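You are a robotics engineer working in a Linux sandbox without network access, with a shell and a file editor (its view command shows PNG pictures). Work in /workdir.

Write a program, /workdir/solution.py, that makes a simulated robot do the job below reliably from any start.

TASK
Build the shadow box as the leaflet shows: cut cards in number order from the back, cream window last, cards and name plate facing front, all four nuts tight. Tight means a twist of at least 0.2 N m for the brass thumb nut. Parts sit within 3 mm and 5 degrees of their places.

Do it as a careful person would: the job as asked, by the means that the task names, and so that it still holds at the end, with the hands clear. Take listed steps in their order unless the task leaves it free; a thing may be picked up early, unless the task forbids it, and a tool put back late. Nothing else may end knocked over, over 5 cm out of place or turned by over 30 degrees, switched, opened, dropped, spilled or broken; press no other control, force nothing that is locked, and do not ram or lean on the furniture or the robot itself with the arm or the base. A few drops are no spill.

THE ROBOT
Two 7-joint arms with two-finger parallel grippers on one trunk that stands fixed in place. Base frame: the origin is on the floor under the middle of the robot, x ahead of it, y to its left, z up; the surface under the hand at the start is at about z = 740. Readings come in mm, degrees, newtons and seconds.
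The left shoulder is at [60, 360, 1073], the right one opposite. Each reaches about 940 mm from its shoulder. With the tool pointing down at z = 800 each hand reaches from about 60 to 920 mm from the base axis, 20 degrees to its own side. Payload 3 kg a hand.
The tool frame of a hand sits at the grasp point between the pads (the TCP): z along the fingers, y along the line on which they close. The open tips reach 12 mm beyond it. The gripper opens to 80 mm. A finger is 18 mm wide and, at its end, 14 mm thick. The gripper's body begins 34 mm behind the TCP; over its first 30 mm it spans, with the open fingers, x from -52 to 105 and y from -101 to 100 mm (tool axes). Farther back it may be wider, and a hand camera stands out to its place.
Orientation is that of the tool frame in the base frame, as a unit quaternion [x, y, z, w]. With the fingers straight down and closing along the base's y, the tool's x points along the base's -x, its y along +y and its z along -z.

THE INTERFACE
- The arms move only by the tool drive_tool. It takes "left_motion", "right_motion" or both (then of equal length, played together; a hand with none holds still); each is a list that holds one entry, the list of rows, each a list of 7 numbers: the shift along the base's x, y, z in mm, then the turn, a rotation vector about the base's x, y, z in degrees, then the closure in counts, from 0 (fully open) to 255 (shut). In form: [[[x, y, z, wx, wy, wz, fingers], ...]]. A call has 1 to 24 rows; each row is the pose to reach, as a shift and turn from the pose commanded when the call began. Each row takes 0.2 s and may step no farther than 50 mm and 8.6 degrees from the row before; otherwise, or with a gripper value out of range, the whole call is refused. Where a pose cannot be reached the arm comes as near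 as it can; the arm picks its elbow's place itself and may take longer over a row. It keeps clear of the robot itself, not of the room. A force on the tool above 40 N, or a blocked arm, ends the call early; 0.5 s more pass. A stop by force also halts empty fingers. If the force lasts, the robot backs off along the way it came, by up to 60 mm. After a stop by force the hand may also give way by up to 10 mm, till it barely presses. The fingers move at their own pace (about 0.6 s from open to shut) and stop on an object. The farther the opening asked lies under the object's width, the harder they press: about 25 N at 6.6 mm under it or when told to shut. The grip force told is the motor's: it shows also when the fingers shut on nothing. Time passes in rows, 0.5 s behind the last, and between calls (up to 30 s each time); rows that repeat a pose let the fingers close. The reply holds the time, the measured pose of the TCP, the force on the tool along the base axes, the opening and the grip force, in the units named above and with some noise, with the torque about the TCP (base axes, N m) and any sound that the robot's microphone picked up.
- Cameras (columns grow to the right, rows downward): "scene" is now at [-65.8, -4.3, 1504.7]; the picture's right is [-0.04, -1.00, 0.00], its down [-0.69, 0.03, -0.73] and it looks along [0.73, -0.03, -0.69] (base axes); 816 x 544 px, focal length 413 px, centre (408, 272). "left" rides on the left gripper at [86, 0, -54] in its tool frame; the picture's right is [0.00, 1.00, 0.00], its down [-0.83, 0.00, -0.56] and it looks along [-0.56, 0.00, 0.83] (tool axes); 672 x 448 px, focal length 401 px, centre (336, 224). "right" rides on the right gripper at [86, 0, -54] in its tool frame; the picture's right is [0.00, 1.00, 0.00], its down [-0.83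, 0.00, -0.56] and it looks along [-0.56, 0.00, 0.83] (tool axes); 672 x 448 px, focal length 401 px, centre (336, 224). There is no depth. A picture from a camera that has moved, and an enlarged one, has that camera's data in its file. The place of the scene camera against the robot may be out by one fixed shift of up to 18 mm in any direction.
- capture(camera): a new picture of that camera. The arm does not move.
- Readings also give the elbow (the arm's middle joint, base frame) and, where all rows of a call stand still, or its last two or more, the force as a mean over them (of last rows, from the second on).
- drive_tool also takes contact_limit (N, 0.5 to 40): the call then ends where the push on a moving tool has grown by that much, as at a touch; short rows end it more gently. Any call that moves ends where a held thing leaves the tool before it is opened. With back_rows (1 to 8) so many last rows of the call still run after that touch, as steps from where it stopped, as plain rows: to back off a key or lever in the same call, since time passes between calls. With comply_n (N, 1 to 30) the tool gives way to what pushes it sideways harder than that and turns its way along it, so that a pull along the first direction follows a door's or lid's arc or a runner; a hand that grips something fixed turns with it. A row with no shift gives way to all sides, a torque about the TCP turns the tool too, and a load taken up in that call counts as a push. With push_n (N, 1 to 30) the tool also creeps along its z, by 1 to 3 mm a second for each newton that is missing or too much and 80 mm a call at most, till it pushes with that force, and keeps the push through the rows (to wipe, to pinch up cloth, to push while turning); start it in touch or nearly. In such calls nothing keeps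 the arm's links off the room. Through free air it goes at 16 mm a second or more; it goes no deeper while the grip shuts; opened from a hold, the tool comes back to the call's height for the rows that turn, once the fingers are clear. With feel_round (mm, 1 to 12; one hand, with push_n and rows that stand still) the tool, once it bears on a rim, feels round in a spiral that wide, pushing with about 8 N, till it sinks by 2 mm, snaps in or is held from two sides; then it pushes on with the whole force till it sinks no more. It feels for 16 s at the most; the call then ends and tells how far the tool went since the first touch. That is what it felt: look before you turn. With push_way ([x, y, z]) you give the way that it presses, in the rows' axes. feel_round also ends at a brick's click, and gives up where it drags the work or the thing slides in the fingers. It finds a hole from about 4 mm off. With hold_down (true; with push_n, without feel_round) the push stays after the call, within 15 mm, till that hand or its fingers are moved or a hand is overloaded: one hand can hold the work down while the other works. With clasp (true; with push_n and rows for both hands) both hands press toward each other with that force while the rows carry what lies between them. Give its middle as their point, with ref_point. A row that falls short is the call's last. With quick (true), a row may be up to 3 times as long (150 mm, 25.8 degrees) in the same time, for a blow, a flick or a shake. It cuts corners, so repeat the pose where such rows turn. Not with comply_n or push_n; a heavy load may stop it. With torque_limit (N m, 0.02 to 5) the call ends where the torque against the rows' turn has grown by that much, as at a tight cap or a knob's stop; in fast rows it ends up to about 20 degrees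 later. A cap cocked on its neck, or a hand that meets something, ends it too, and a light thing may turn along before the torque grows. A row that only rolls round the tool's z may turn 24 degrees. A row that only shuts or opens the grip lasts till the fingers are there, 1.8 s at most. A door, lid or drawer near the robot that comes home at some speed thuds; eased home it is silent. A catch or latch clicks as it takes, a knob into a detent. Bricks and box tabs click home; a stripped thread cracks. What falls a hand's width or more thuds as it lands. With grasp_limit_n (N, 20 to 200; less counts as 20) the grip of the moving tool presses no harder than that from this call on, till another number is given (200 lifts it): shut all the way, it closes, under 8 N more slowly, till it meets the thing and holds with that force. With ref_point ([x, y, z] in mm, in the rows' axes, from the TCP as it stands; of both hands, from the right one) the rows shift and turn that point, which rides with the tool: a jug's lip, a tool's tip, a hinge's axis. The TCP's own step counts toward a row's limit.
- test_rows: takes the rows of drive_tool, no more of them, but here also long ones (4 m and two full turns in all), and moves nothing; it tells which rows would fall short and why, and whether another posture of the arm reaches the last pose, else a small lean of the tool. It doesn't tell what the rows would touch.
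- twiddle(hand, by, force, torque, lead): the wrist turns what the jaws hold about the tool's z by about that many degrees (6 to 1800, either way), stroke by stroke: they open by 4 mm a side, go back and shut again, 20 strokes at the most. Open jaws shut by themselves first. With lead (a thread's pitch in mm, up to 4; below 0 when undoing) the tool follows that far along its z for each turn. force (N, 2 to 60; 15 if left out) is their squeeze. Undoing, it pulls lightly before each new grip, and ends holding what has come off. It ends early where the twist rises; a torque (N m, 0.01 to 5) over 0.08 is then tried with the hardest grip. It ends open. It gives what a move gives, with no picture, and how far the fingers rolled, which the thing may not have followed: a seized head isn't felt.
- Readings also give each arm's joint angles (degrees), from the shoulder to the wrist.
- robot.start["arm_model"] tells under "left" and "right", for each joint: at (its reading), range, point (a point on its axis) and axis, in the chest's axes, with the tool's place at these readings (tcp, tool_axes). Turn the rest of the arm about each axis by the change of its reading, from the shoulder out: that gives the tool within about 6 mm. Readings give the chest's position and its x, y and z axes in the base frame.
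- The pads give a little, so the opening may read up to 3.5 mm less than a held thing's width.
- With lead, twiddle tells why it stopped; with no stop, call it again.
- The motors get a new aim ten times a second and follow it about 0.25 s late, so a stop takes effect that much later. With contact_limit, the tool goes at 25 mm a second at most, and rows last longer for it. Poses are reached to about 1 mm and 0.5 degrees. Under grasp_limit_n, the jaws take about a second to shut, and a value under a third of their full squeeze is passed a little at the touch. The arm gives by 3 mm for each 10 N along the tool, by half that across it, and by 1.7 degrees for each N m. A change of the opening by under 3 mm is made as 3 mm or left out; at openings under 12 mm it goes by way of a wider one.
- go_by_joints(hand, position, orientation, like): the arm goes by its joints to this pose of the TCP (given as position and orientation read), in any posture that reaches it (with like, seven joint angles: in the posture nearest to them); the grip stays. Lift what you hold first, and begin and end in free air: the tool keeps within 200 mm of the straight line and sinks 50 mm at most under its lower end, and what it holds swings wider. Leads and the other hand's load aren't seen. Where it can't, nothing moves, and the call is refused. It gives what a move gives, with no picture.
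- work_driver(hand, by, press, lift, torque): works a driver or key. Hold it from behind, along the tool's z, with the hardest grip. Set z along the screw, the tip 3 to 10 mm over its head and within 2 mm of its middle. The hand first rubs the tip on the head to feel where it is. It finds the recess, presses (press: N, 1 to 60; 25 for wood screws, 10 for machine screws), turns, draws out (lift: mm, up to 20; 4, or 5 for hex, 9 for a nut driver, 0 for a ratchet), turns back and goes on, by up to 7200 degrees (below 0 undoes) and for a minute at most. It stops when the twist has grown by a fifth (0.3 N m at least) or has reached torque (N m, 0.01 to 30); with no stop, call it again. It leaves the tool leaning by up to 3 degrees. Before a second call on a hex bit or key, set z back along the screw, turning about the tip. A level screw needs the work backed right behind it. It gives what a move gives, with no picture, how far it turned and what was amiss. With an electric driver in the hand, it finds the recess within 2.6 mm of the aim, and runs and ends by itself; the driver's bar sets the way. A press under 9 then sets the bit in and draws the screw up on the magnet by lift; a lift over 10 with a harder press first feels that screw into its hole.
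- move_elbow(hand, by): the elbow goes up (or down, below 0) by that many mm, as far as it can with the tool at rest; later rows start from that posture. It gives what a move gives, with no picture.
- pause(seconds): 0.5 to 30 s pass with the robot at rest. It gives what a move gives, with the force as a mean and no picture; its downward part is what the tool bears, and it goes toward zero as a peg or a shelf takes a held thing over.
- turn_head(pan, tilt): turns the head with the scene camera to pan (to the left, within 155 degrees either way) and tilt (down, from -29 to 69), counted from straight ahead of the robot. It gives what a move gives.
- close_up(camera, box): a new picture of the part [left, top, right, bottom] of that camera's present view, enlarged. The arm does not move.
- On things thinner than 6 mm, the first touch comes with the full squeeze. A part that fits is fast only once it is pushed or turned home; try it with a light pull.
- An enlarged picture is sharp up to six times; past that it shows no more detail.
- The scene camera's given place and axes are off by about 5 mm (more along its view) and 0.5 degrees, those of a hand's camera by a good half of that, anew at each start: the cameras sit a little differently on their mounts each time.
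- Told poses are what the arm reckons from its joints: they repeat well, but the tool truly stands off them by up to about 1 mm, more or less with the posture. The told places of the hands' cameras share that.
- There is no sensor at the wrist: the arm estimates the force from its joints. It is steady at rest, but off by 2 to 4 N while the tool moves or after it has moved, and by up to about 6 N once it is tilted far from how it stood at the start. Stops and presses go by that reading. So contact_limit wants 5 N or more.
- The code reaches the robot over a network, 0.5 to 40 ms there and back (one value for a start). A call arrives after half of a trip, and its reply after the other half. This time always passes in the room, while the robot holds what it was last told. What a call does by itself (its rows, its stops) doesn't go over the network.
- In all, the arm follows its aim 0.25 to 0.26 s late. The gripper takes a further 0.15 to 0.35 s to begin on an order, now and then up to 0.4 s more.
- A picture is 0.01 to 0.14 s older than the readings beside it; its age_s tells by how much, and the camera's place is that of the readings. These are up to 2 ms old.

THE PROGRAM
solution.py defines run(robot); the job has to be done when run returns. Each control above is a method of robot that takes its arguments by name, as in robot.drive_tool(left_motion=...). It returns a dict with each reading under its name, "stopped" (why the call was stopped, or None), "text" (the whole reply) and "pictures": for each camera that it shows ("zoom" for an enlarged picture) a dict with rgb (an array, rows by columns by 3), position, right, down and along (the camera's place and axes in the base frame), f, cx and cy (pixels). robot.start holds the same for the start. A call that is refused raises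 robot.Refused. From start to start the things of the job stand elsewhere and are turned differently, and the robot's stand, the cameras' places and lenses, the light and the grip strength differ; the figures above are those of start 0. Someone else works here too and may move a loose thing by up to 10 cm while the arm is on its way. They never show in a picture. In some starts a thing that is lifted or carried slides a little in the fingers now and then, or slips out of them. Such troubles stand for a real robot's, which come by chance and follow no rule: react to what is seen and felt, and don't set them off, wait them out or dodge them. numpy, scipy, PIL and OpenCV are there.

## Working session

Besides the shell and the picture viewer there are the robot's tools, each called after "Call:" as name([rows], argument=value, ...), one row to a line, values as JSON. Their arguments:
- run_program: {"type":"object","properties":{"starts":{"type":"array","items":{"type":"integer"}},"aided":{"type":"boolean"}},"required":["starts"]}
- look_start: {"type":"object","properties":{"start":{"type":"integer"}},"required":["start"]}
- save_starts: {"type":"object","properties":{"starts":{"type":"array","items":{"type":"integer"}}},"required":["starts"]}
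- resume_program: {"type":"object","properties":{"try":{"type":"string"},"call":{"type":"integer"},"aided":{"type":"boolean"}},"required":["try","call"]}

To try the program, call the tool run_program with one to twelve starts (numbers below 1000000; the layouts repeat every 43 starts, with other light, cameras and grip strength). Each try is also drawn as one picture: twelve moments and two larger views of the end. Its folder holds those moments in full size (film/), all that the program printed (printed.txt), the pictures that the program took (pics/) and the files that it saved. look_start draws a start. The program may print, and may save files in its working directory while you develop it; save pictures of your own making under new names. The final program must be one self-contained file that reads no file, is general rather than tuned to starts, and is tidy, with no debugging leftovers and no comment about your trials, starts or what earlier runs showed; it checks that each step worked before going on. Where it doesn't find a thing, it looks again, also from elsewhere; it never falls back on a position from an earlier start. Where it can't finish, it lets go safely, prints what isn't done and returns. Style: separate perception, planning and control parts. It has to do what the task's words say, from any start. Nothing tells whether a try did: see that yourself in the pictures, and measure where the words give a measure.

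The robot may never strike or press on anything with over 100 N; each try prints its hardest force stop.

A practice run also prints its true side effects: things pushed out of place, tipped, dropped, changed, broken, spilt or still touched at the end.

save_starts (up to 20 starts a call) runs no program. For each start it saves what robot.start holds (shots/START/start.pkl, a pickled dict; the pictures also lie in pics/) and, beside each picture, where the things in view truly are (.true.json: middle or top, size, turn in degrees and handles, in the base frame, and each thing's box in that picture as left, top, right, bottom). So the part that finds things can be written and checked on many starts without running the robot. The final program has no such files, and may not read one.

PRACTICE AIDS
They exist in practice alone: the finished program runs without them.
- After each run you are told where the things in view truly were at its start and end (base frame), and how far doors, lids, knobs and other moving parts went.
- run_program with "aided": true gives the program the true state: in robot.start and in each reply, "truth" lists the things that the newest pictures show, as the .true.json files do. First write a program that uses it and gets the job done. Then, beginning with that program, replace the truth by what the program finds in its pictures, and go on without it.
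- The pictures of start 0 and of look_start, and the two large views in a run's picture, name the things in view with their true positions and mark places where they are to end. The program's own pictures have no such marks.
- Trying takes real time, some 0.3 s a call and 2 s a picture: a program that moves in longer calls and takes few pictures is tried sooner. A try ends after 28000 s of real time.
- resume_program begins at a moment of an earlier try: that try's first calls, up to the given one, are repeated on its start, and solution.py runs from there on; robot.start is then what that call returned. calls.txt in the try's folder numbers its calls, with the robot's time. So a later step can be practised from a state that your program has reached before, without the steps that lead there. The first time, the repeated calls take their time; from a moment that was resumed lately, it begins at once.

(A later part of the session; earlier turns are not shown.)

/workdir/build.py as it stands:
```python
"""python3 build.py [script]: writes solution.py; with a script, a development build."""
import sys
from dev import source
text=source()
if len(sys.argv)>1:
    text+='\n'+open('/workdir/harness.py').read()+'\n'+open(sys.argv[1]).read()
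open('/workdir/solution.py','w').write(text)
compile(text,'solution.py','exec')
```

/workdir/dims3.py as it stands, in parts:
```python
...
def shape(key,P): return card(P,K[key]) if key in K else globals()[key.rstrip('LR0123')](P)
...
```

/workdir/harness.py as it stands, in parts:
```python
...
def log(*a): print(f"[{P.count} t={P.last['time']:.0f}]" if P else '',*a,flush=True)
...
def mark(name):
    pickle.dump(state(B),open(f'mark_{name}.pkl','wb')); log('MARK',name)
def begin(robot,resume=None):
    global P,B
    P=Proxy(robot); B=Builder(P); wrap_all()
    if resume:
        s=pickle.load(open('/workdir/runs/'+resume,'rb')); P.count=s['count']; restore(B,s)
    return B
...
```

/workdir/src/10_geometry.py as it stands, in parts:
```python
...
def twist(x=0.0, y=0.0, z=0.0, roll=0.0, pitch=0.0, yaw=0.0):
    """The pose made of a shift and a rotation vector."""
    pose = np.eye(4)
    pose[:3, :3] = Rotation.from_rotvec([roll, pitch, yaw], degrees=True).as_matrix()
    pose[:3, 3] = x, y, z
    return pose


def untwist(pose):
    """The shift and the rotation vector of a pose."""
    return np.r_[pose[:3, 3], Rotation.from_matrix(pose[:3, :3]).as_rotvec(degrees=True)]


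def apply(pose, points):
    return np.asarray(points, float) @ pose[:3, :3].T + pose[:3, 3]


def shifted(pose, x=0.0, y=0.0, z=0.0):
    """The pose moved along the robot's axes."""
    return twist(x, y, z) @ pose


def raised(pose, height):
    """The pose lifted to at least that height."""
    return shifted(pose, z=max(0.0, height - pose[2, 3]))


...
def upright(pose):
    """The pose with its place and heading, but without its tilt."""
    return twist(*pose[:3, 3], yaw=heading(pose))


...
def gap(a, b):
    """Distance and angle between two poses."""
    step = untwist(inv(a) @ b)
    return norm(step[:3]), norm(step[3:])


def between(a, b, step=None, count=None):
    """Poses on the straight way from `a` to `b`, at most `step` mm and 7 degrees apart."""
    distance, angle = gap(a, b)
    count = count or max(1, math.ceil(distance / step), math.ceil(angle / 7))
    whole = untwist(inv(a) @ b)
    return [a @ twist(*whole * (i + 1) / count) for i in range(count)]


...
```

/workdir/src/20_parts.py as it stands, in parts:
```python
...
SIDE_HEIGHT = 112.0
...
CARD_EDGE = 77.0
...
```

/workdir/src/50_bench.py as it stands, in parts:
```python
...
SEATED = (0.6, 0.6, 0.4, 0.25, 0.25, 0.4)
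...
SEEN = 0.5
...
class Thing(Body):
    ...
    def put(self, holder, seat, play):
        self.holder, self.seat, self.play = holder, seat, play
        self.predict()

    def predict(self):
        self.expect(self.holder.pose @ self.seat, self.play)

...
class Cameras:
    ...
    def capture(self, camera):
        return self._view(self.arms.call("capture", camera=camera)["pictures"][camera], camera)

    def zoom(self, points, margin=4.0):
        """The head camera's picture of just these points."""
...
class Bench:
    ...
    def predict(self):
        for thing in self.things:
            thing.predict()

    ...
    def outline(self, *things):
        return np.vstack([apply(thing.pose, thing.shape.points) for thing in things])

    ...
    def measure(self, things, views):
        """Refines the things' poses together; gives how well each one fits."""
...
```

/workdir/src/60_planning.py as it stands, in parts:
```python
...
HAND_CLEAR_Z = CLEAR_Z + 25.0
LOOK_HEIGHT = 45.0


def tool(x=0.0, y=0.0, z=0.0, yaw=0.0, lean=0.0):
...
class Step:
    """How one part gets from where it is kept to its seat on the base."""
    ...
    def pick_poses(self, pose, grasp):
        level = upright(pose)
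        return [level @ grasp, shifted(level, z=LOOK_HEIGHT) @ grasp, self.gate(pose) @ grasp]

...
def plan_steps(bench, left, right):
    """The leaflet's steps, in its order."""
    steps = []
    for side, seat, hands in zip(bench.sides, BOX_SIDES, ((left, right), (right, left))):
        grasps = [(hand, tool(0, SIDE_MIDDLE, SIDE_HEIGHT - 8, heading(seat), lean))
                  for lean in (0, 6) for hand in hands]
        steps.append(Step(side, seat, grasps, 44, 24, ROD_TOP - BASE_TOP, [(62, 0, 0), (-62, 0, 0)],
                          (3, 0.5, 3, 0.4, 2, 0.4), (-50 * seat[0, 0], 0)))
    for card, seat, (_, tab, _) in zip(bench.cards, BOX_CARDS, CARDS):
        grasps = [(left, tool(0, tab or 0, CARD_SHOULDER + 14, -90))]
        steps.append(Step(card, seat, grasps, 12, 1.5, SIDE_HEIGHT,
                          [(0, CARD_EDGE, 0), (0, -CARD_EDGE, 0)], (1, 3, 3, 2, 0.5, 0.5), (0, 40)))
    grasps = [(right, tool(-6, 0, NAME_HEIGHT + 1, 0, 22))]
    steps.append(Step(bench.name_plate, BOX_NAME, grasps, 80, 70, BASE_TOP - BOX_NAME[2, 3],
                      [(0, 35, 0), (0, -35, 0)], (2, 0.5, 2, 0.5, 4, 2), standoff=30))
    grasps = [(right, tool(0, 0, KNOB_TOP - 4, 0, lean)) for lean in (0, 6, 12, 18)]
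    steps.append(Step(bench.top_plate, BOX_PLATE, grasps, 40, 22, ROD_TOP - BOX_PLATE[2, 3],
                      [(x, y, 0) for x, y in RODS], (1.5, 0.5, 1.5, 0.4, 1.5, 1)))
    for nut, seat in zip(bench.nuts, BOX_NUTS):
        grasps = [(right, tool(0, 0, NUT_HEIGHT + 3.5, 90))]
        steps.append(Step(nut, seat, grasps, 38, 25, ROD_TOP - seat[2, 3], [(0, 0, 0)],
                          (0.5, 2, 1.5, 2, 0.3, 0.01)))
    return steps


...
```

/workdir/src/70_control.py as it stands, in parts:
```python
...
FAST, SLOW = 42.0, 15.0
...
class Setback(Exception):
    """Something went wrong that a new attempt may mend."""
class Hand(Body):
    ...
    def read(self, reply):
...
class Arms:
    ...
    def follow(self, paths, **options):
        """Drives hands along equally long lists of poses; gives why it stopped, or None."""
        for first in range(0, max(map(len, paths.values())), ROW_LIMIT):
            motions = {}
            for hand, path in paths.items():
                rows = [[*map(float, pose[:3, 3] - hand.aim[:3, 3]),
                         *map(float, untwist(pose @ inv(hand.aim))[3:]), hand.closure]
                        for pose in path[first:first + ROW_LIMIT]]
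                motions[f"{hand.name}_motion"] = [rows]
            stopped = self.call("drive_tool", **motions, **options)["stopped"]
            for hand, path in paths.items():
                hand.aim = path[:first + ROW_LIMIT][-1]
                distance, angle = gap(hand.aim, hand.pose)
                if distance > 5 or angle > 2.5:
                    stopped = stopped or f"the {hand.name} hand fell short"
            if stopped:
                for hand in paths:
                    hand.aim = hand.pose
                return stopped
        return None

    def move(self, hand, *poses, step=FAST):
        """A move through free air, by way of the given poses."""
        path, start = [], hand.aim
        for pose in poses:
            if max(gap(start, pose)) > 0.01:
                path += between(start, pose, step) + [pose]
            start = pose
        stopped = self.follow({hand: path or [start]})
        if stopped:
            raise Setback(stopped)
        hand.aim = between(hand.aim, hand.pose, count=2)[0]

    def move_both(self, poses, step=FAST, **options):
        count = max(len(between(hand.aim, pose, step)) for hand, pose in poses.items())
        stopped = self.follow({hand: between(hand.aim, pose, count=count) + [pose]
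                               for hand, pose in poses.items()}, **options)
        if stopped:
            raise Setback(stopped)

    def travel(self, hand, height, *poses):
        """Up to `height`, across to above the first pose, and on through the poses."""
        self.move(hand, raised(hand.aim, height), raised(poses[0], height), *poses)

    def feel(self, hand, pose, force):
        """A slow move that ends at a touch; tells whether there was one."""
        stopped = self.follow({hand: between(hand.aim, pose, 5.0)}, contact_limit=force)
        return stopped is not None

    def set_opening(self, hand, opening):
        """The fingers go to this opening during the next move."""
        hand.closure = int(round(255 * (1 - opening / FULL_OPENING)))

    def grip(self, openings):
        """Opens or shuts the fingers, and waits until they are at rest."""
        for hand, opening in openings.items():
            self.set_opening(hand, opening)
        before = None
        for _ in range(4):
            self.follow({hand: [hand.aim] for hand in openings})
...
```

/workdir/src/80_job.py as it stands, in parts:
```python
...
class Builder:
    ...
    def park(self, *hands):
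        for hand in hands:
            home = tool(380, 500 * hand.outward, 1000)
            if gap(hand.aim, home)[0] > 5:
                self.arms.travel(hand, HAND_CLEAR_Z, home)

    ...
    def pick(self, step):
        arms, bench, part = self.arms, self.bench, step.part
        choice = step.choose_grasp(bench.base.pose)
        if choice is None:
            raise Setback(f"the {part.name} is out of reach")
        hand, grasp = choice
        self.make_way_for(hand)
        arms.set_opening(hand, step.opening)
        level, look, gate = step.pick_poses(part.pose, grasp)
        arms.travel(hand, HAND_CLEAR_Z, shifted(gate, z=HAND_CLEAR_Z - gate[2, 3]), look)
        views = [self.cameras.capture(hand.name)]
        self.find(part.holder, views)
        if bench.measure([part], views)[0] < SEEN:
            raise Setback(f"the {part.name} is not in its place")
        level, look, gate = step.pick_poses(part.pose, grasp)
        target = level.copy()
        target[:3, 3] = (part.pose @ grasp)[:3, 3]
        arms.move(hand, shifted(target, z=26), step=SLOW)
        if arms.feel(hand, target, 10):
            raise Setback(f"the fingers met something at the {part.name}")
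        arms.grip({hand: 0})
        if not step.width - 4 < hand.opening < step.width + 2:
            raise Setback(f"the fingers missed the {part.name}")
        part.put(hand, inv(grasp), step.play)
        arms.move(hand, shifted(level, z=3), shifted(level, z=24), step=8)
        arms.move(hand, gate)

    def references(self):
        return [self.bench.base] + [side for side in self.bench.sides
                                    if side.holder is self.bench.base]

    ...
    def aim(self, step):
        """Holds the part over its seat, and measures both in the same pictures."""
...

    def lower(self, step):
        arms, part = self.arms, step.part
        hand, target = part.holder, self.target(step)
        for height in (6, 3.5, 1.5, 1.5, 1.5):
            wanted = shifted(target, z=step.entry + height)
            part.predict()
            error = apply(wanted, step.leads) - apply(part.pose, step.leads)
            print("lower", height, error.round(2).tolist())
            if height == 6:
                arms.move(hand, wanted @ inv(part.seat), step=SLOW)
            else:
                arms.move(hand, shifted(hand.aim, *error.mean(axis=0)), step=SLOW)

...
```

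```bash
cd /workdir && ls runs && ls runs/010_start26 && cat runs/010_start26/printed.txt | head -150; cat dev.py tab.py mont.py
```

```text
002_start1
004_start0
005_start6
006_start0
007_start0
008_start18
009_start18
009_start6
010_start26
011_start26
calls.txt
film
film.png
mark_base.pkl
mark_s0.pkl
mark_s1.pkl
mark_survey.pkl
o
pics
printed.txt
solution.py
v
[26 t=48] calibrate 0.564622641509434 3.6s
       left [ 0.24  0.44  1.44 -0.07 -0.14  0.31]
       right [-1.21 -0.34  3.37 -0.06 -0.12 -0.17]
       scene [ 3.2   7.93 10.52 -0.09  0.49 -0.37]
       base [ 665.51 -211.91  740.      0.      0.    -80.97]
       rack [666.43  87.01 740.     0.     0.     0.05]
       tray [ 713.39 -437.75  740.      0.      0.      0.02]
       ['red', 'yellow', 'green', 'beige', 'white', 'purple', 'cream', 'brown', 'blue', 'pink', 'teal']
[26 t=48] measure ['0006_scene', '0007_scene', '0008_scene', '0010_left', '0012_left', '0014_left', '0016_left', '0019_right', '0021_right', '0023_right', '0025_right'] sway [-0.14 -0.11 -0.13] [-0.09  0.45  0.69]
       left side 0.89 [ 0.43  0.15  0.3  -0.04 -0.09  0.01]
       right side 0.98 [-0.19  0.02  0.36  0.07  0.05  0.03]
       blue card 1 0.74 [-0.03  0.22 -0.27  0.21  0.38  0.1 ]
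       yellow card 2 0.7 [ 0.09  0.47 -0.25  0.26  0.24  0.37]
       purple card 3 0.74 [-0.49 -0.33  0.14 -0.02  0.4  -0.1 ]
       teal card 4 0.85 [ 0.16 -0.14 -0.01 -0.12  0.17 -0.09]
       beige card 5 0.73 [ 0.13 -0.15  0.15  0.05 -0.03  0.05]
       brown card 6 0.65 [-0.88 -0.23 -0.3  -0.09  0.6  -0.03]
       red card 7 0.71 [-0.17  0.27 -0.02  0.05  0.2   0.02]
       white card 8 0.72 [-0.07  0.45  0.11  0.2   0.13  0.07]
       pink card 9 0.77 [ 0.13  0.35 -0.19 -0.04  0.35 -0.1 ]
       green card 10 0.75 [ 0.27  0.04 -0.45  0.03 -0.2   0.11]
       cream window 0.71 [-0.85  0.25  0.64  0.03  0.44  0.14]
       name plate 0.94 [-0.3   0.01 -0.22  0.04  2.75  0.02]
       top plate 0.89 [ 0.23 -0.1   0.11 -0.1  -0.04  0.04]
       nut 1 0.38 [-0.  0.  0.  0.  0.  0.]
       nut 2 0.89 [-0.08 -0.03 -0.01 -0.    0.09 -0.  ]
       nut 3 0.93 [-0.05 -0.01  0.01 -0.03  0.1  -0.  ]
       nut 4 0.91 [-0.06 -0.03  0.08  0.01  0.11 -0.  ]
[26 t=48] MARK survey
[27 t=48] track base (9, 3) ['0027_scene'] 0.88 [ 665.21 -212.04  -80.96] moved [ 0.08 -0.32  0.01] 0.1s
[30 t=59] track base () ['0029_left', '0030_right'] 0.89 [ 666.   -211.88  -81.04] moved [-0.04  0.8  -0.08] 0.0s
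[39 t=72] track base (9, 3) ['0039_scene'] 0.72 [ 433.84 -191.37  -64.54] moved [ 1.94 -0.4  -0.79] 0.1s
[42 t=75] track base () ['0041_left', '0042_right'] 0.95 [ 434.28 -191.31  -64.6 ] moved [ 0.12  0.42 -0.06] 0.1s
[51 t=89] track base (9, 3) ['0051_scene'] 0.85 [ 513.99 -189.88   -0.13] moved [ 0.65 -0.41 -0.13] 0.1s
[51 t=89] MARK base
[54 t=97] track rack () ['0054_left'] 0.74 [667.16  87.91  -0.04] moved [ 0.74  0.9  -0.09] 0.1s
[54 t=97] measure ['0054_left'] sway [-0.07  0.17  0.14]
       left side 0.98 [-0.5   0.17  0.02  0.14  0.32 -0.08]
[63 t=108] track base () ['0062_scene', '0063_left'] 0.88 [ 514.25 -189.45   -0.11] moved [0.26 0.42 0.02] 0.0s
[63 t=108] measure ['0062_scene', '0063_left'] sway [-0.67 -0.08  0.39] [-0.9  -0.69  0.28]
       left side 1.0 [-0.51  0.43 -0.91  0.04  0.23  0.1 ]
       base 0.9 [-0.01  0.18  0.    0.    0.   -0.02]
lower 6 [[1.58, 0.61, -2.67], [1.57, 0.62, -3.9]]
lower 3.5 [[0.02, 0.61, -2.3], [0.02, 0.62, -2.05]]
lower 1.5 [[0.12, -0.69, -2.28], [0.12, -0.68, -2.28]]
lower 1.5 [[0.22, 0.61, 0.52], [0.22, 0.62, 0.52]]
lower 1.5 [[-0.08, -0.49, 0.02], [-0.08, -0.48, 0.02]]
seated False [ 0.29  0.32 -0.49  0.27 -0.12  0.01] [-0.8 -0.7 -0.2]
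[74 t=123] MARK s0
[77 t=130] track tray () ['0077_right'] 0.95 [ 713.09 -438.54    0.04] moved [-0.3  -0.79  0.01] 0.0s
[77 t=130] measure ['0077_right'] sway [0.06 0.06 0.03]
       right side 0.99 [ 0.15  0.14 -0.01  0.1  -0.09 -0.02]
[86 t=141] track base () ['0085_scene', '0086_right'] 0.93 [ 513.62 -189.9    -0.06] moved [-0.62 -0.63  0.08] 0.0s
[86 t=141] measure ['0085_scene', '0086_right'] sway [ 0.09 -0.18  0.19] [ 0.18 -0.45  0.14]
       right side 1.0 [ 0.45  0.11 -0.34 -0.04 -0.15  0.11]
       base 0.89 [ 0.43 -0.29  0.    0.    0.    0.03]
       left side 0.96 [ 0.11  0.05  0.06  0.07 -0.05 -0.06]
lower 6 [[0.98, -1.06, -3.66], [0.98, -0.87, -3.08]]
lower 3.5 [[-0.12, 0.04, -3.16], [-0.12, 0.23, -2.58]]
lower 1.5 [[-0.12, 0.44, -2.46], [-0.12, 0.63, -1.88]]
lower 1.5 [[0.88, 0.24, 0.64], [0.88, 0.43, 1.22]]
lower 1.5 [[-0.42, -0.76, -0.86], [-0.42, -0.57, -0.28]]
[93 t=148] STOPPED drive_tool stopped in row 3 (right hand): the force on the tool changed by as much as was asked; the commanded pose now lies on the row's line, as far along as the tool got
seated True [ -0.64  -0.19 115.25  -0.27  -0.04  -0.09] [ 1.1 -0.6 -2.7]
[94 t=149] drive_tool ['heard: thud']
[96 t=151] MARK s1
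import sys,json,glob,pickle,os,time
def source(upto=99):
    return ''.join(open(f).read() for f in sorted(glob.glob('/workdir/src/[0-9]*.py')) if int(os.path.basename(f)[:2])<=upto)
def truth(s):
    T={}
    for c in ['scene','left','right']:
        for t in json.load(open(f'/workdir/shots/{s}/pics/000_{c}.true.json'))['things']: T[(t['name'],tuple(t['centre']))]=t
    return list(T.values())
import json,glob,pickle,os
for s in range(43):
    if not os.path.exists(f'shots/{s}'): continue
    T={}
    for c in ['scene','left','right']:
        for t in json.load(open(f'shots/{s}/pics/000_{c}.true.json'))['things']:
            T[(t['name'],tuple(t['centre']))]=t
    st=pickle.load(open(f'shots/{s}/start.pkl','rb'))
    out=[]
    cards=[]
    for (n,c),t in T.items():
        if 'card' in n: cards.append((c[0],c[1],n.split()[0],t['yaw']))
        else: out.append(f"{n.split()[-1][:5]}{[int(x) for x in c]}@{t['yaw']:.0f}")
    cards.sort()
    print(s,' '.join(out))
    print('     ',cards[0][:2],cards[-1][:2],' '.join(f"{c[2]}{'' if c[3]==-90 else c[3]}" for c in cards), st['head pan, tilt'])
import sys,cv2,numpy as np
def mont(files,cols,out='/tmp/a.png',scale=1.0):
    ims=[cv2.imread(f) if isinstance(f,str) else f for f in files]
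    if scale!=1: ims=[cv2.resize(i,None,fx=scale,fy=scale,interpolation=cv2.INTER_AREA) for i in ims]
    H=max(i.shape[0] for i in ims);W=max(i.shape[1] for i in ims)
    rows=(len(ims)+cols-1)//cols
    o=np.zeros((rows*H,cols*W,3),np.uint8)
    for k,i in enumerate(ims): o[k//cols*H:k//cols*H+i.shape[0],k%cols*W:k%cols*W+i.shape[1]]=i
    cv2.imwrite(out,o)
if __name__=='__main__':
    mont(sys.argv[4:],int(sys.argv[2]),sys.argv[1],float(sys.argv[3]))
```

View /workdir/start0/pics/000_scene.png

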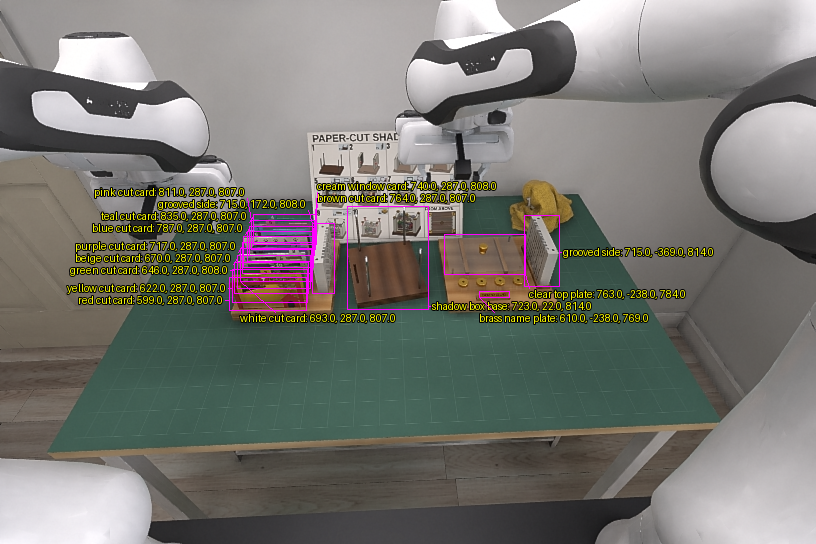

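```bash
cd /workdir && ls runs/010_start26/o runs/010_start26/film runs/010_start26/pics | head -100; cat runs/010_start26/calls.txt | tail -50; cat runs/011_start26/printed.txt | head -120
```

```text
runs/010_start26/film:
00_0s.png
01_8s.png
02_22s.png
03_36s.png
04_48s.png
05_61s.png
06_84s.png
07_97s.png
08_109s.png
09_127s.png
10_142s.png
11_151s.png

runs/010_start26/o:
0006_scene_m.jpg
0007_scene_m.jpg
0008_scene_m.jpg
0010_left_m.jpg
0012_left_m.jpg
0014_left_m.jpg
0016_left_m.jpg
0019_right_m.jpg
0021_right_m.jpg
0023_right_m.jpg
0025_right_m.jpg
0054_left_m.jpg
0062_scene_m.jpg
0063_left_m.jpg
0077_right_m.jpg
0085_scene_m.jpg
0086_right_m.jpg

runs/010_start26/pics:
000_left.json
000_left.png
000_right.json
000_right.png
000_scene.json
000_scene.png
006_scene.json
006_scene.png
007_zoom.json
007_zoom.png
008_zoom.json
008_zoom.png
009_zoom.json
009_zoom.png
012_left.json
012_left.png
014_left.json
014_left.png
017_left.json
017_left.png
019_left.json
019_left.png
023_right.json
023_right.png
026_right.json
026_right.png
028_right.json
028_right.png
031_right.json
031_right.png
034_zoom.json
034_zoom.png
037_left.json
037_left.png
038_right.json
038_right.png
049_zoom.json
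049_zoom.png
052_left.json
052_left.png
053_right.json
053_right.png
064_zoom.json
064_zoom.png
068_left.json
068_left.png
077_zoom.json
077_zoom.png
078_left.json
078_left.png
095_right.json
095_right.png
104_zoom.json
104_zoom.png
105_right.json
105_right.png
47 85.4 s drive_tool
48 87.3 s drive_tool
49 88.0 s drive_tool
50 89.4 s drive_tool
51 89.4 s close_up
52 93.9 s drive_tool
53 97.0 s drive_tool
54 97.0 s capture
55 98.3 s drive_tool
56 100.0 s drive_tool
57 101.6 s drive_tool
58 102.4 s drive_tool
59 104.1 s drive_tool
60 105.6 s drive_tool
61 107.6 s drive_tool
62 107.6 s close_up
63 107.6 s capture
64 108.7 s drive_tool
65 109.7 s drive_tool
66 110.6 s drive_tool
67 111.5 s drive_tool
68 112.5 s drive_tool
69 113.4 s drive_tool
70 118.9 s drive_tool
71 119.7 s drive_tool
72 120.8 s drive_tool
73 121.5 s drive_tool
74 122.6 s drive_tool
75 127.1 s drive_tool
76 129.8 s drive_tool
77 129.8 s capture
78 131.0 s drive_tool
79 132.8 s drive_tool
80 134.4 s drive_tool
81 135.1 s drive_tool
82 136.9 s drive_tool
83 138.4 s drive_tool
84 141.1 s drive_tool
85 141.2 s close_up
86 141.2 s capture
87 142.3 s drive_tool
88 143.3 s drive_tool
89 144.2 s drive_tool
90 145.1 s drive_tool
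91 146.1 s drive_tool
92 147.0 s drive_tool
93 148.1 s drive_tool
94 149.2 s drive_tool
95 150.0 s drive_tool
96 151.1 s drive_tool
[0.2 0.  0. ] [-0.45 -0.15  0.25] [ 0.16 -0.16  0.08] [31.2, 39.4, 25.2, 74.9, -17.0, 69.4, -32.6] [ 1.8 -1.4 -0.6]
[0.4 0.  0. ] [ 0.55 -0.15  0.25] [ 0.16 -0.16  0.08] [31.3, 39.6, 25.1, 74.6, -17.0, 69.6, -32.7] [ 1.8 -1.1 -0.8]
[0.6 0.  0. ] [ 0.55 -0.15  0.15] [ 0.16 -0.16  0.08] [31.3, 39.6, 25.1, 74.7, -17.0, 69.6, -32.6] [ 1.8 -1.  -0.9]
[0.8 0.  0. ] [ 0.55 -0.15  0.15] [ 0.16 -0.16  0.08] [31.3, 39.6, 25.1, 74.7, -17.0, 69.6, -32.6] [ 1.9 -1.1 -0.9]
[1. 0. 0.] [ 0.55 -0.15  0.15] [ 0.16 -0.16  0.08] [31.3, 39.6, 25.1, 74.7, -17.0, 69.6, -32.6] [ 1.8 -1.  -0.8]
[1.2 0.  0. ] [ 0.55 -0.15  0.15] [ 0.16 -0.16  0.08] [31.3, 39.6, 25.1, 74.7, -17.0, 69.6, -32.6] [ 1.8 -1.  -0.9]
[1.4 0.  0. ] [ 1.65 -0.25  0.25] [ 0.16 -0.16  0.08] [31.3, 39.8, 25.1, 74.3, -17.0, 69.7, -32.7] [ 1.9 -1.  -0.3]
[1.6 0.  0. ] [ 1.65 -0.25  0.25] [ 0.16 -0.16  0.08] [31.3, 39.7, 25.1, 74.4, -17.0, 69.7, -32.7] [ 1.8 -1.  -0.3]
[1.8 0.  0. ] [ 1.65 -0.25  0.25] [ 0.16 -0.16  0.08] [31.3, 39.7, 25.1, 74.4, -17.0, 69.7, -32.7] [ 1.8 -1.1 -0.3]
[2. 0. 0.] [ 1.65 -0.25  0.25] [ 0.16 -0.16  0.08] [31.3, 39.7, 25.1, 74.4, -17.0, 69.7, -32.7] [ 1.8 -1.  -0.2]
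[2.2 0.  0. ] [ 1.65 -0.25  0.25] [ 0.16 -0.16  0.08] [31.3, 39.7, 25.1, 74.4, -17.0, 69.7, -32.7] [ 1.8 -1.  -0.2]
[2.4 0.  0. ] [ 2.55 -0.55  0.35] [ 0.16 -0.16  0.08] [31.3, 39.9, 25.1, 74.1, -17.1, 69.8, -32.8] [ 1.7 -0.9 -1.1]
[2.6 0.  0. ] [ 2.55 -0.65  0.35] [ 0.16 -0.16  0.08] [31.3, 39.9, 25.1, 74.1, -17.1, 69.8, -32.8] [ 1.6 -1.  -1.1]
[2.8 0.  0. ] [ 2.55 -0.55  0.35] [ 0.16 -0.16  0.08] [31.3, 39.9, 25.1, 74.1, -17.1, 69.8, -32.8] [ 1.7 -0.9 -1.1]
[2.6 0.  0. ] [ 2.55 -0.65  0.35] [ 0.16 -0.16  0.08] [31.3, 39.9, 25.1, 74.1, -17.1, 69.8, -32.8] [ 1.7 -1.  -1. ]
[2.4 0.  0. ] [ 2.55 -0.55  0.35] [ 0.16 -0.16  0.08] [31.3, 39.9, 25.1, 74.1, -17.1, 69.8, -32.8] [ 1.7 -1.1 -1.1]
[2.2 0.  0. ] [ 2.55 -0.65  0.35] [ 0.16 -0.16  0.08] [31.3, 39.9, 25.1, 74.1, -17.1, 69.8, -32.8] [ 1.7 -1.1 -1. ]
[2. 0. 0.] [ 1.55 -0.25  0.15] [ 0.16 -0.16  0.08] [31.3, 39.7, 25.1, 74.4, -17.0, 69.7, -32.7] [ 1.8 -1.2 -1.6]
[1.8 0.  0. ] [ 1.55 -0.25  0.15] [ 0.16 -0.16  0.08] [31.3, 39.7, 25.1, 74.4, -17.0, 69.7, -32.7] [ 1.8 -1.2 -1.6]
[1.6 0.  0. ] [ 1.55 -0.25  0.15] [ 0.16 -0.16  0.08] [31.3, 39.7, 25.1, 74.4, -17.0, 69.7, -32.7] [ 1.8 -1.3 -1.6]
[1.4 0.  0. ] [ 1.55 -0.25  0.15] [ 0.16 -0.16  0.08] [31.3, 39.7, 25.1, 74.4, -17.0, 69.7, -32.7] [ 1.7 -1.2 -1.6]
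[1.2 0.  0. ] [ 1.55 -0.25  0.15] [ 0.16 -0.16  0.08] [31.3, 39.7, 25.1, 74.4, -17.0, 69.7, -32.7] [ 1.8 -1.3 -1.6]
[1. 0. 0.] [ 0.55 -0.15  0.05] [ 0.16 -0.16  0.08] [31.3, 39.6, 25.1, 74.7, -17.0, 69.6, -32.6] [ 1.8 -1.4 -1.4]
[0.8 0.  0. ] [ 0.65 -0.15  0.05] [ 0.16 -0.16  0.08] [31.3, 39.6, 25.1, 74.7, -17.0, 69.6, -32.6] [ 1.7 -1.3 -1.4]
[0.6 0.  0. ] [ 0.65 -0.15  0.05] [ 0.16 -0.16  0.08] [31.3, 39.6, 25.1, 74.7, -17.0, 69.6, -32.6] [ 1.7 -1.3 -1.3]
[0.4 0.  0. ] [ 0.65 -0.15  0.05] [ 0.16 -0.16  0.08] [31.3, 39.6, 25.1, 74.7, -17.0, 69.6, -32.6] [ 1.8 -1.3 -1.3]
[0.2 0.  0. ] [ 0.65 -0.15  0.05] [ 0.16 -0.16  0.08] [31.3, 39.6, 25.1, 74.7, -17.0, 69.6, -32.6] [ 1.7 -1.4 -1.2]
[0. 0. 0.] [-0.45 -0.05  0.15] [ 0.16 -0.16  0.08] [31.3, 39.4, 25.2, 75.0, -17.0, 69.4, -32.6] [ 1.7 -1.5 -1.1]
[0.  0.2 0. ] [-0.35 -0.15  0.05] [ 0.16 -0.16  0.08] [31.3, 39.4, 25.2, 75.0, -17.0, 69.4, -32.6] [ 1.6 -1.4 -1.1]
[0.  0.4 0. ] [-0.35 -0.15 -0.05] [ 0.16 -0.16  0.08] [31.3, 39.4, 25.2, 75.0, -17.0, 69.4, -32.6] [ 1.8 -1.4 -1. ]
[0.  0.6 0. ] [-0.35 -0.15  0.05] [ 0.16 -0.16  0.08] [31.3, 39.4, 25.2, 75.0, -17.0, 69.4, -32.6] [ 1.5 -1.5 -1.1]
[0.  0.8 0. ] [-0.25  0.85  0.35] [ 0.16 -0.16  0.08] [31.1, 39.2, 25.2, 75.2, -16.9, 69.3, -32.6] [ 1.2 -1.5 -0.8]
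[0. 1. 0.] [-0.25  0.75  0.25] [ 0.16 -0.16  0.08] [31.1, 39.3, 25.2, 75.2, -16.9, 69.3, -32.6] [ 1.1 -1.5 -0.9]
[0.  1.2 0. ] [-0.25  0.75  0.25] [ 0.16 -0.16  0.08] [31.1, 39.3, 25.2, 75.2, -16.9, 69.3, -32.6] [ 1.1 -1.4 -0.8]
[0.  1.4 0. ] [-0.25  0.75  0.25] [ 0.16 -0.16  0.08] [31.1, 39.3, 25.2, 75.2, -16.9, 69.3, -32.6] [ 1.  -1.5 -0.7]
[0.  1.6 0. ] [-0.25  0.75  0.25] [ 0.16 -0.16  0.08] [31.1, 39.3, 25.2, 75.2, -16.9, 69.3, -32.6] [ 1.1 -1.6 -0.9]
[0.  1.8 0. ] [-0.35  1.85  0.35] [ 0.16 -0.16  0.08] [31.0, 39.1, 25.2, 75.5, -16.9, 69.2, -32.7] [ 0.6 -1.5 -0.3]
[0. 2. 0.] [-0.35  1.75  0.25] [ 0.16 -0.16  0.08] [31.0, 39.1, 25.2, 75.5, -16.9, 69.2, -32.7] [ 0.5 -1.7 -0.2]
[0.  2.2 0. ] [-0.35  1.75  0.25] [ 0.16 -0.16  0.08] [31.0, 39.1, 25.2, 75.5, -16.9, 69.2, -32.7] [ 0.5 -1.6 -0.3]
[0.  2.4 0. ] [-0.35  1.75  0.25] [ 0.16 -0.16  0.08] [31.0, 39.1, 25.2, 75.5, -16.9, 69.2, -32.7] [ 0.5 -1.5 -0.2]
[0.  2.6 0. ] [-0.35  1.75  0.25] [ 0.16 -0.16  0.08] [31.0, 39.1, 25.2, 75.5, -16.9, 69.2, -32.7] [ 0.6 -1.6 -0.4]
[0.  2.8 0. ] [0.05 2.95 0.35] [-0.   -0.16  0.08] [30.9, 38.9, 25.2, 75.7, -16.9, 69.1, -32.7] [-0.4 -1.3 -0.1]
[0.  2.6 0. ] [-0.05  2.95  0.25] [ 0.16 -0.16  0.08] [30.9, 39.0, 25.2, 75.7, -16.9, 69.1, -32.7] [-0.4 -1.4  0. ]
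[0.  2.4 0. ] [-0.45  1.65  0.05] [ 0.16  0.   -0.  ] [31.0, 39.1, 25.2, 75.5, -16.9, 69.2, -32.7] [-0.4 -0.8  0.2]
[0.  2.2 0. ] [-0.25  1.65  0.15] [ 0.16 -0.16  0.08] [31.0, 39.1, 25.2, 75.5, -16.9, 69.2, -32.7] [-0.4 -0.8  0.3]
[0. 2. 0.] [-0.25  1.65  0.25] [ 0.16 -0.16  0.08] [31.0, 39.1, 25.2, 75.5, -16.9, 69.2, -32.7] [-0.4 -0.8  0.2]
[0.  1.8 0. ] [-0.35  1.65  0.15] [ 0.16 -0.16  0.08] [31.0, 39.1, 25.2, 75.5, -16.9, 69.2, -32.7] [-0.5 -0.8  0.3]
[0.  1.6 0. ] [-0.35  1.65  0.15] [ 0.16 -0.16  0.08] [31.0, 39.1, 25.2, 75.5, -16.9, 69.2, -32.7] [-0.4 -0.8  0.3]
[0.  1.4 0. ] [-0.35  0.95  0.05] [ 0.16 -0.    0.08] [31.2, 39.3, 25.2, 75.2, -16.9, 69.3, -32.6] [-0.1 -0.4  0.4]
[0.  1.2 0. ] [-0.25  0.95  0.15] [ 0.16 -0.16  0.08] [31.1, 39.2, 25.2, 75.2, -16.9, 69.3, -32.6] [-0.2 -0.4  0.4]
[0. 1. 0.] [-0.25  0.95  0.25] [ 0.16 -0.16  0.08] [31.1, 39.2, 25.2, 75.2, -16.9, 69.3, -32.6] [-0.1 -0.4  0.3]
[0.  0.8 0. ] [-0.25  0.95  0.15] [ 0.16 -0.16  0.08] [31.1, 39.2, 25.2, 75.2, -16.9, 69.3, -32.6] [-0.1 -0.5  0.4]
[0.  0.6 0. ] [-0.25  0.95  0.15] [ 0.16 -0.16  0.08] [31.1, 39.2, 25.2, 75.2, -16.9, 69.3, -32.6] [-0.2 -0.4  0.4]
[0.  0.4 0. ] [-0.25  0.95  0.15] [ 0.16 -0.16  0.08] [31.1, 39.2, 25.2, 75.2, -16.9, 69.3, -32.6] [-0.1 -0.4  0.2]
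[0.  0.2 0. ] [-0.65 -0.05  0.15] [ 0.16 -0.16  0.08] [31.3, 39.4, 25.2, 75.0, -17.0, 69.4, -32.6] [-0.3 -0.4  0.8]
[0. 0. 0.] [-0.65 -0.05  0.25] [ 0.16 -0.16  0.08] [31.3, 39.4, 25.2, 75.0, -17.0, 69.4, -32.6] [-0.3 -0.4  0.8]
[ 0.   0.  -0.5] [-0.65 -0.05  0.25] [ 0.16 -0.16  0.08] [31.3, 39.4, 25.2, 75.0, -17.0, 69.4, -32.6] [-0.3 -0.5  0.9]
[ 0.  0. -1.] [-0.55 -0.15 -0.95] [ 0.16 -0.16  0.08] [31.3, 39.4, 25.1, 75.1, -17.0, 69.3, -32.5] [-0.2 -0.4  0.5]
[ 0.   0.  -1.5] [-0.55 -0.15 -0.85] [ 0.16 -0.16  0.08] [31.3, 39.4, 25.1, 75.1, -17.0, 69.3, -32.5] [-0.3 -0.4  0.6]
[ 0.  0. -2.] [-0.15 -0.45 -2.25] [ 0.16 -0.16  0.08] [31.3, 39.6, 25.1, 75.0, -17.0, 69.2, -32.6] [-0.1 -0.5  0.4]
[ 0.   0.  -2.5] [-0.15 -0.45 -2.15] [ 0.16 -0.16  0.08] [31.3, 39.6, 25.1, 75.0, -17.0, 69.2, -32.6] [-0.1 -0.4  0.4]
[ 0.  0. -3.] [-0.15 -0.15 -3.15] [ 0.16 -0.16  0.08] [31.3, 39.6, 25.1, 75.1, -17.1, 69.1, -32.5] [-0.2 -0.4  0.9]
[ 0.   0.  -3.5] [-0.15 -0.25 -3.05] [ 0.16 -0.16  0.08] [31.3, 39.6, 25.1, 75.1, -17.1, 69.1, -32.5] [-0.3 -0.5  0.8]
[ 0.  0. -4.] [-0.05 -0.35 -4.05] [ 0.16 -0.16  0.08] [31.3, 39.7, 25.1, 75.1, -17.1, 69.0, -32.5] [-0.1 -0.1  1. ]
[ 0.   0.  -4.5] [-0.05 -0.35 -3.95] [ 0.16 -0.16  0.08] [31.3, 39.7, 25.1, 75.1, -17.1, 69.0, -32.5] [-0.1 -0.1  1. ]
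[ 0.  0. -5.] [-0.15 -0.45 -5.05] [ 0.16 -0.16  0.08] [31.3, 39.7, 25.1, 75.2, -17.1, 68.9, -32.5] [-0.1  0.4  1.3]
[ 0.   0.  -5.5] [-0.25 -0.45 -4.95] [ 0.16 -0.16  0.08] [31.3, 39.7, 25.1, 75.2, -17.1, 68.9, -32.5] [-0.1  0.3  1.4]
[ 0.  0. -6.] [-0.15 -0.35 -6.35] [ 0.16 -0.16  0.08] [31.3, 39.8, 25.0, 75.3, -17.1, 68.7, -32.5] [ 0.1 -0.3  1.7]
[ 0.   0.  -6.5] [-0.25 -0.35 -6.25] [ 0.16 -0.16  0.08] [31.3, 39.8, 25.0, 75.3, -17.1, 68.8, -32.5] [ 0.  -0.3  1.7]
[ 0.  0. -7.] [-0.25 -0.45 -7.05] [ 0.16 -0.16  0.08] [31.3, 39.8, 25.0, 75.4, -17.1, 68.6, -32.5] [ 0.1 -0.1  1.7]
[ 0.   0.  -7.5] [-0.25 -0.45 -6.95] [ 0.16 -0.16  0.08] [31.3, 39.8, 25.0, 75.4, -17.1, 68.6, -32.5] [ 0.  -0.2  1.7]
[ 0.  0. -8.] [-0.15 -0.35 -8.15] [ 0.16 -0.16  0.08] [31.3, 39.8, 25.0, 75.5, -17.2, 68.5, -32.4] [ 0.1 -0.4  1.9]
[ 0.   0.  -8.5] [-0.15 -0.35 -8.05] [ 0.16 -0.16  0.08] [31.3, 39.8, 25.0, 75.5, -17.2, 68.5, -32.5] [ 0.1 -0.4  1.9]
[ 0.  0. -9.] [-0.25 -0.25 -9.05] [ 0.16 -0.16  0.08] [31.3, 39.9, 25.0, 75.5, -17.2, 68.4, -32.4] [-0.3 -0.6  2.3]
[ 0.   0.  -9.5] [-0.25 -0.25 -8.95] [ 0.16 -0.16  0.08] [31.3, 39.9, 25.0, 75.5, -17.2, 68.4, -32.4] [-0.3 -0.6  2.4]
[  0.   0. -10.] [ -0.45  -0.45 -10.25] [ 0.16 -0.16  0.08] [31.3, 39.9, 25.0, 75.6, -17.2, 68.3, -32.4] [-0.8 -0.9  2.7]
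same pose from different sides
(5, 0, 0) [ 0.05 -0.25  0.45] [ 0.16 -0.16  0.08] [31.3, 39.5, 25.1, 74.8, -17.0, 69.5, -32.6] [-0.5  0.5  1.6]
(-5, 0, 0) [-0.45 -0.15 -0.05] [ 0.16  0.   -0.  ] [31.3, 39.4, 25.1, 74.9, -16.9, 69.4, -32.6] [-0.6  0.6  1.6]
(0, 5, 0) [ 0.05 -0.15 -0.05] [ 0.16 -0.    0.08] [31.3, 39.5, 25.1, 74.8, -16.9, 69.5, -32.6] [-0.8  1.2  1.9]
(0, -5, 0) [-0.15 -0.05 -0.35] [ 0.16 -0.    0.08] [31.3, 39.5, 25.0, 74.9, -16.9, 69.4, -32.6] [ 0.2 -0.5  1.5]
(0, 0, 5) [ 0.05 -0.25  0.05] [ 0.16 -0.    0.08] [31.4, 39.5, 25.0, 74.8, -16.9, 69.5, -32.6] [-0.5 -0.7  0.6]
(0, 0, -5) [-0.35 -0.15  0.25] [ 0.16 -0.16  0.08] [31.4, 39.4, 25.0, 74.8, -16.9, 69.5, -32.6] [-1.6  0.   0.9]
(0, 0, 20) [-0.25 -0.15  0.55] [ 0.16 -0.16  0.08] [31.4, 39.4, 24.9, 74.8, -16.8, 69.5, -32.7] [-0.6 -1.8  1. ]
(0, 0, 0) [-0.25 -0.15  0.65] [ 0.16 -0.16  0.08] [31.4, 39.4, 24.9, 74.8, -16.8, 69.5, -32.7] [-0.5 -1.9  1.1]
(0, 0, 0) [-0.25 -0.15  0.55] [ 0.16 -0.16  0.08] [31.4, 39.4, 24.9, 74.8, -16.8, 69.5, -32.7] [-0.6 -1.9  1.2]
```

View /workdir/runs/010_start26/film.png

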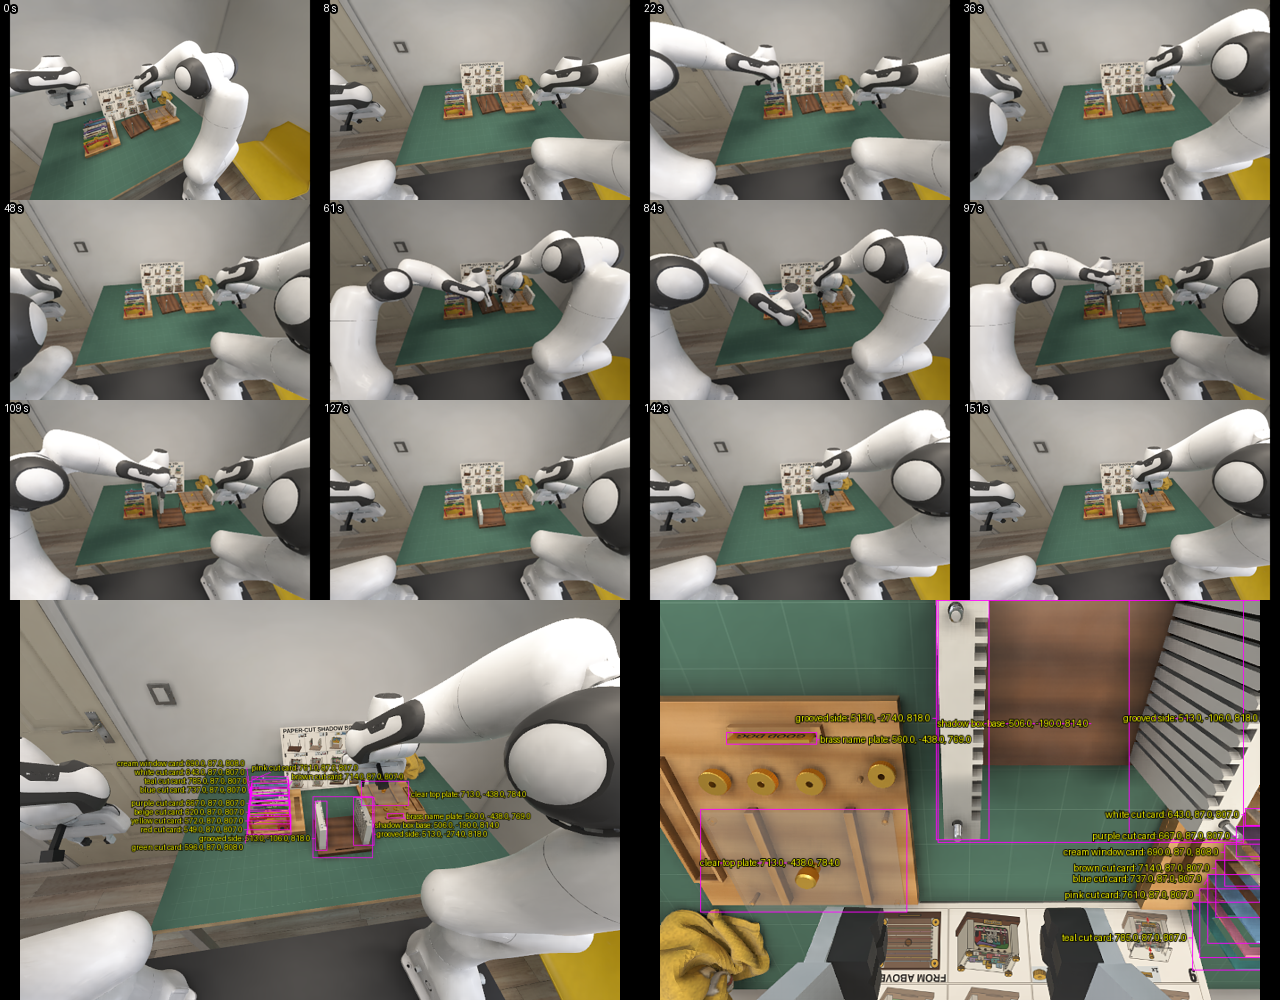

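```bash
cd /workdir && python3 - <<'EOF'
import re
p='src/60_planning.py'; s=open(p).read()
s=s.replace('''        return None


def plan_steps''','''        return None

    def neighbours(self, bench):
        """The parts that the fingers have to get past."""
        return []

    def approach(self, bench, grasp):
        """The pose in which the open fingers come down on the part."""
        pose = upright(self.part.pose) @ grasp
        pose[:3, 3] = (self.part.pose @ grasp)[:3, 3]
        return pose

    def way_in(self, target):
        """The part's poses from just over its seat's mouth until it is engaged."""
        return [shifted(target, z=self.entry + 3), shifted(target, z=self.entry - 6)]


class CardStep(Step):
    def neighbours(self, bench):
        return [card for card in bench.cards if card is not self.part
                and card.holder is self.part.holder and gap(card.pose, self.part.pose)[0] < 30]

    def approach(self, bench, grasp):
        """Midway between this card's tab and the tabs in line with it."""
        pose = super().approach(bench, grasp)
        play = (self.opening - self.width) / 2
        low, high = -play, play
        for card in self.neighbours(bench):
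            points = apply(inv(pose) @ card.pose, card.shape.points)
            across = points[(np.abs(points[:, 0]) < 12) & (points[:, 2] < 12), 1]
            room = self.opening / 2 + FINGER_THICKNESS
            low = max([low, *across[across < 0] + room])
            high = min([high, *across[across > 0] - room])
        return pose @ twist(y=(low + high) / 2)

    def way_in(self, target):
        """One corner goes in first and is set against its groove's bottom, which frees the other."""
        corner = twist(y=CARD_EDGE)
        return [target @ twist(0, shift, self.entry - depth) @ corner @ twist(roll=-tilt) @ inv(corner)
                for depth, shift, tilt in ((-4, -2, 2.5), (3, -2, 2.5), (3, 1, 2.5), (11, 1, 2.5),
                                           (15, 0, 0))]


def plan_steps''')
s=s.replace("steps.append(Step(card, seat, grasps, 12, 1.5, SIDE_HEIGHT,\n                          [","steps.append(CardStep(card, seat, grasps, 12.5, 1.5, SIDE_HEIGHT,\n                              [")
s=s.replace("LOOK_HEIGHT = 45.0\n","LOOK_HEIGHT = 45.0\nFINGER_THICKNESS = 14.0\n")
open(p,'w').write(s)

p='src/70_control.py'; s=open(p).read()
s=s.replace('''            raise Setback(stopped)
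        hand.aim = between(hand.aim, hand.pose, count=2)[0]
''','''            raise Setback(stopped)
''')
s=s.replace('''        self.move(hand, raised(hand.aim, height), raised(poses[0], height), *poses)
''','''        self.move(hand, raised(hand.aim, height), raised(poses[0], height), *poses)
        hand.aim = between(hand.aim, hand.pose, count=2)[0]
''')
s=s.replace('''    def feel(self, hand, pose, force):
        """A slow move that ends at a touch; tells whether there was one."""
        stopped = self.follow({hand: between(hand.aim, pose, 5.0)}, contact_limit=force)
        return stopped is not None
''','''    def feel(self, hand, poses, force):
        """A slow move down that ends at a lasting touch; gives the height that is left."""
        path = [pose for a, b in zip([hand.aim] + poses, poses) for pose in between(a, b, 5.0)]
        free = hand.force[2]
        for _ in range(4):
            if not path or not self.follow({hand: path}, contact_limit=force):
                break
            if hand.force[2] - free > 0.6 * force:
                break
            path = [pose for pose in path if pose[2, 3] < hand.pose[2, 3] - 0.5]
        return hand.pose[2, 3] - poses[-1][2, 3]
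''')
open(p,'w').write(s)

p='src/80_job.py'; s=open(p).read()
a=s.index("        if bench.measure([part], views)[0] < SEEN:")
b=s.index("        arms.grip({hand: 0})\n        if not step.width")
s=s[:a]+'''        if bench.measure([part] + step.neighbours(bench), views)[0] < SEEN:
            raise Setback(f"the {part.name} is not in its place")
        level, look, gate = step.pick_poses(part.pose, grasp)
        approach = step.approach(bench, grasp)
        arms.move(hand, shifted(approach, z=22), step=SLOW)
        if arms.feel(hand, [approach], 10) > 2:
            raise Setback(f"the fingers met something at the {part.name}")
        arms.move(hand, level)
'''+s[b:]
a=s.index("    def lower(self, step):")
s=s[:a]+'''    def insert(self, step):
        arms, part = self.arms, step.part
        hand, target = part.holder, self.target(step)
        path = step.way_in(target) + [target]
        arms.move(hand, path[0] @ inv(part.seat), step=SLOW)
        part.predict()
        miss = (apply(path[0], step.leads) - apply(part.pose, step.leads)).mean(axis=0)
        path = [shifted(pose, *np.round(miss[:2])) @ inv(part.seat) for pose in path]
        log("miss", (apply(step.way_in(target)[0], step.leads) - apply(part.pose, step.leads)).round(2).tolist(), hand.force)
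        left = arms.feel(hand, path[:-1], 8)
        log("entry", left, hand.force)
        if left > 2:
            raise Setback(f"the {part.name} does not go in")
        left = arms.feel(hand, path[-1:], 12)
        log("seat", left, hand.force)
        if left > 2:
            raise Setback(f"the {part.name} does not go home")

    def check(self, step):
        bench, part = self.bench, step.part
        bench.predict()
        views = [self.cameras.zoom(bench.outline(part)), self.cameras.capture(self.hand.name)]
        share = bench.measure([part] + self.references(), views)[0]
        log("check", share, gap(part.seat, step.seat))

    def install(self, step):
        arms, bench, part = self.arms, self.bench, step.part
        self.pick(step)
        self.aim(step)
        self.insert(step)
        self.hand = hand = part.holder
        arms.grip({hand: step.opening})
        part.put(bench.base, step.seat, SEATED)
        arms.move(hand, shifted(hand.aim, z=LOOK_HEIGHT), step=SLOW)
        self.check(step)


'''
open(p,'w').write(s)
EOF
cat > d3.py <<'EOF'
def run(robot):
    b=begin(robot,'010_start26/mark_s1.pkl'); a=b.arms; h=a.right
    b.park(h)
    p0=h.aim
    for d in (twist(yaw=.15),twist(roll=.15)):
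        for i in range(9):
            p=d@h.aim; p[:3,3]=h.aim[:3,3]
            a.follow({h:[p]})
            print(untwist(h.aim@inv(p0))[3:],(h.pose-p0)[:3,3],untwist(h.pose@inv(p0))[3:])
    for i in (2,3,4):
        b.install(b.steps[i]); mark(f's{i}')
EOF
python3 build.py d3.py
```

```text
(no output)
```

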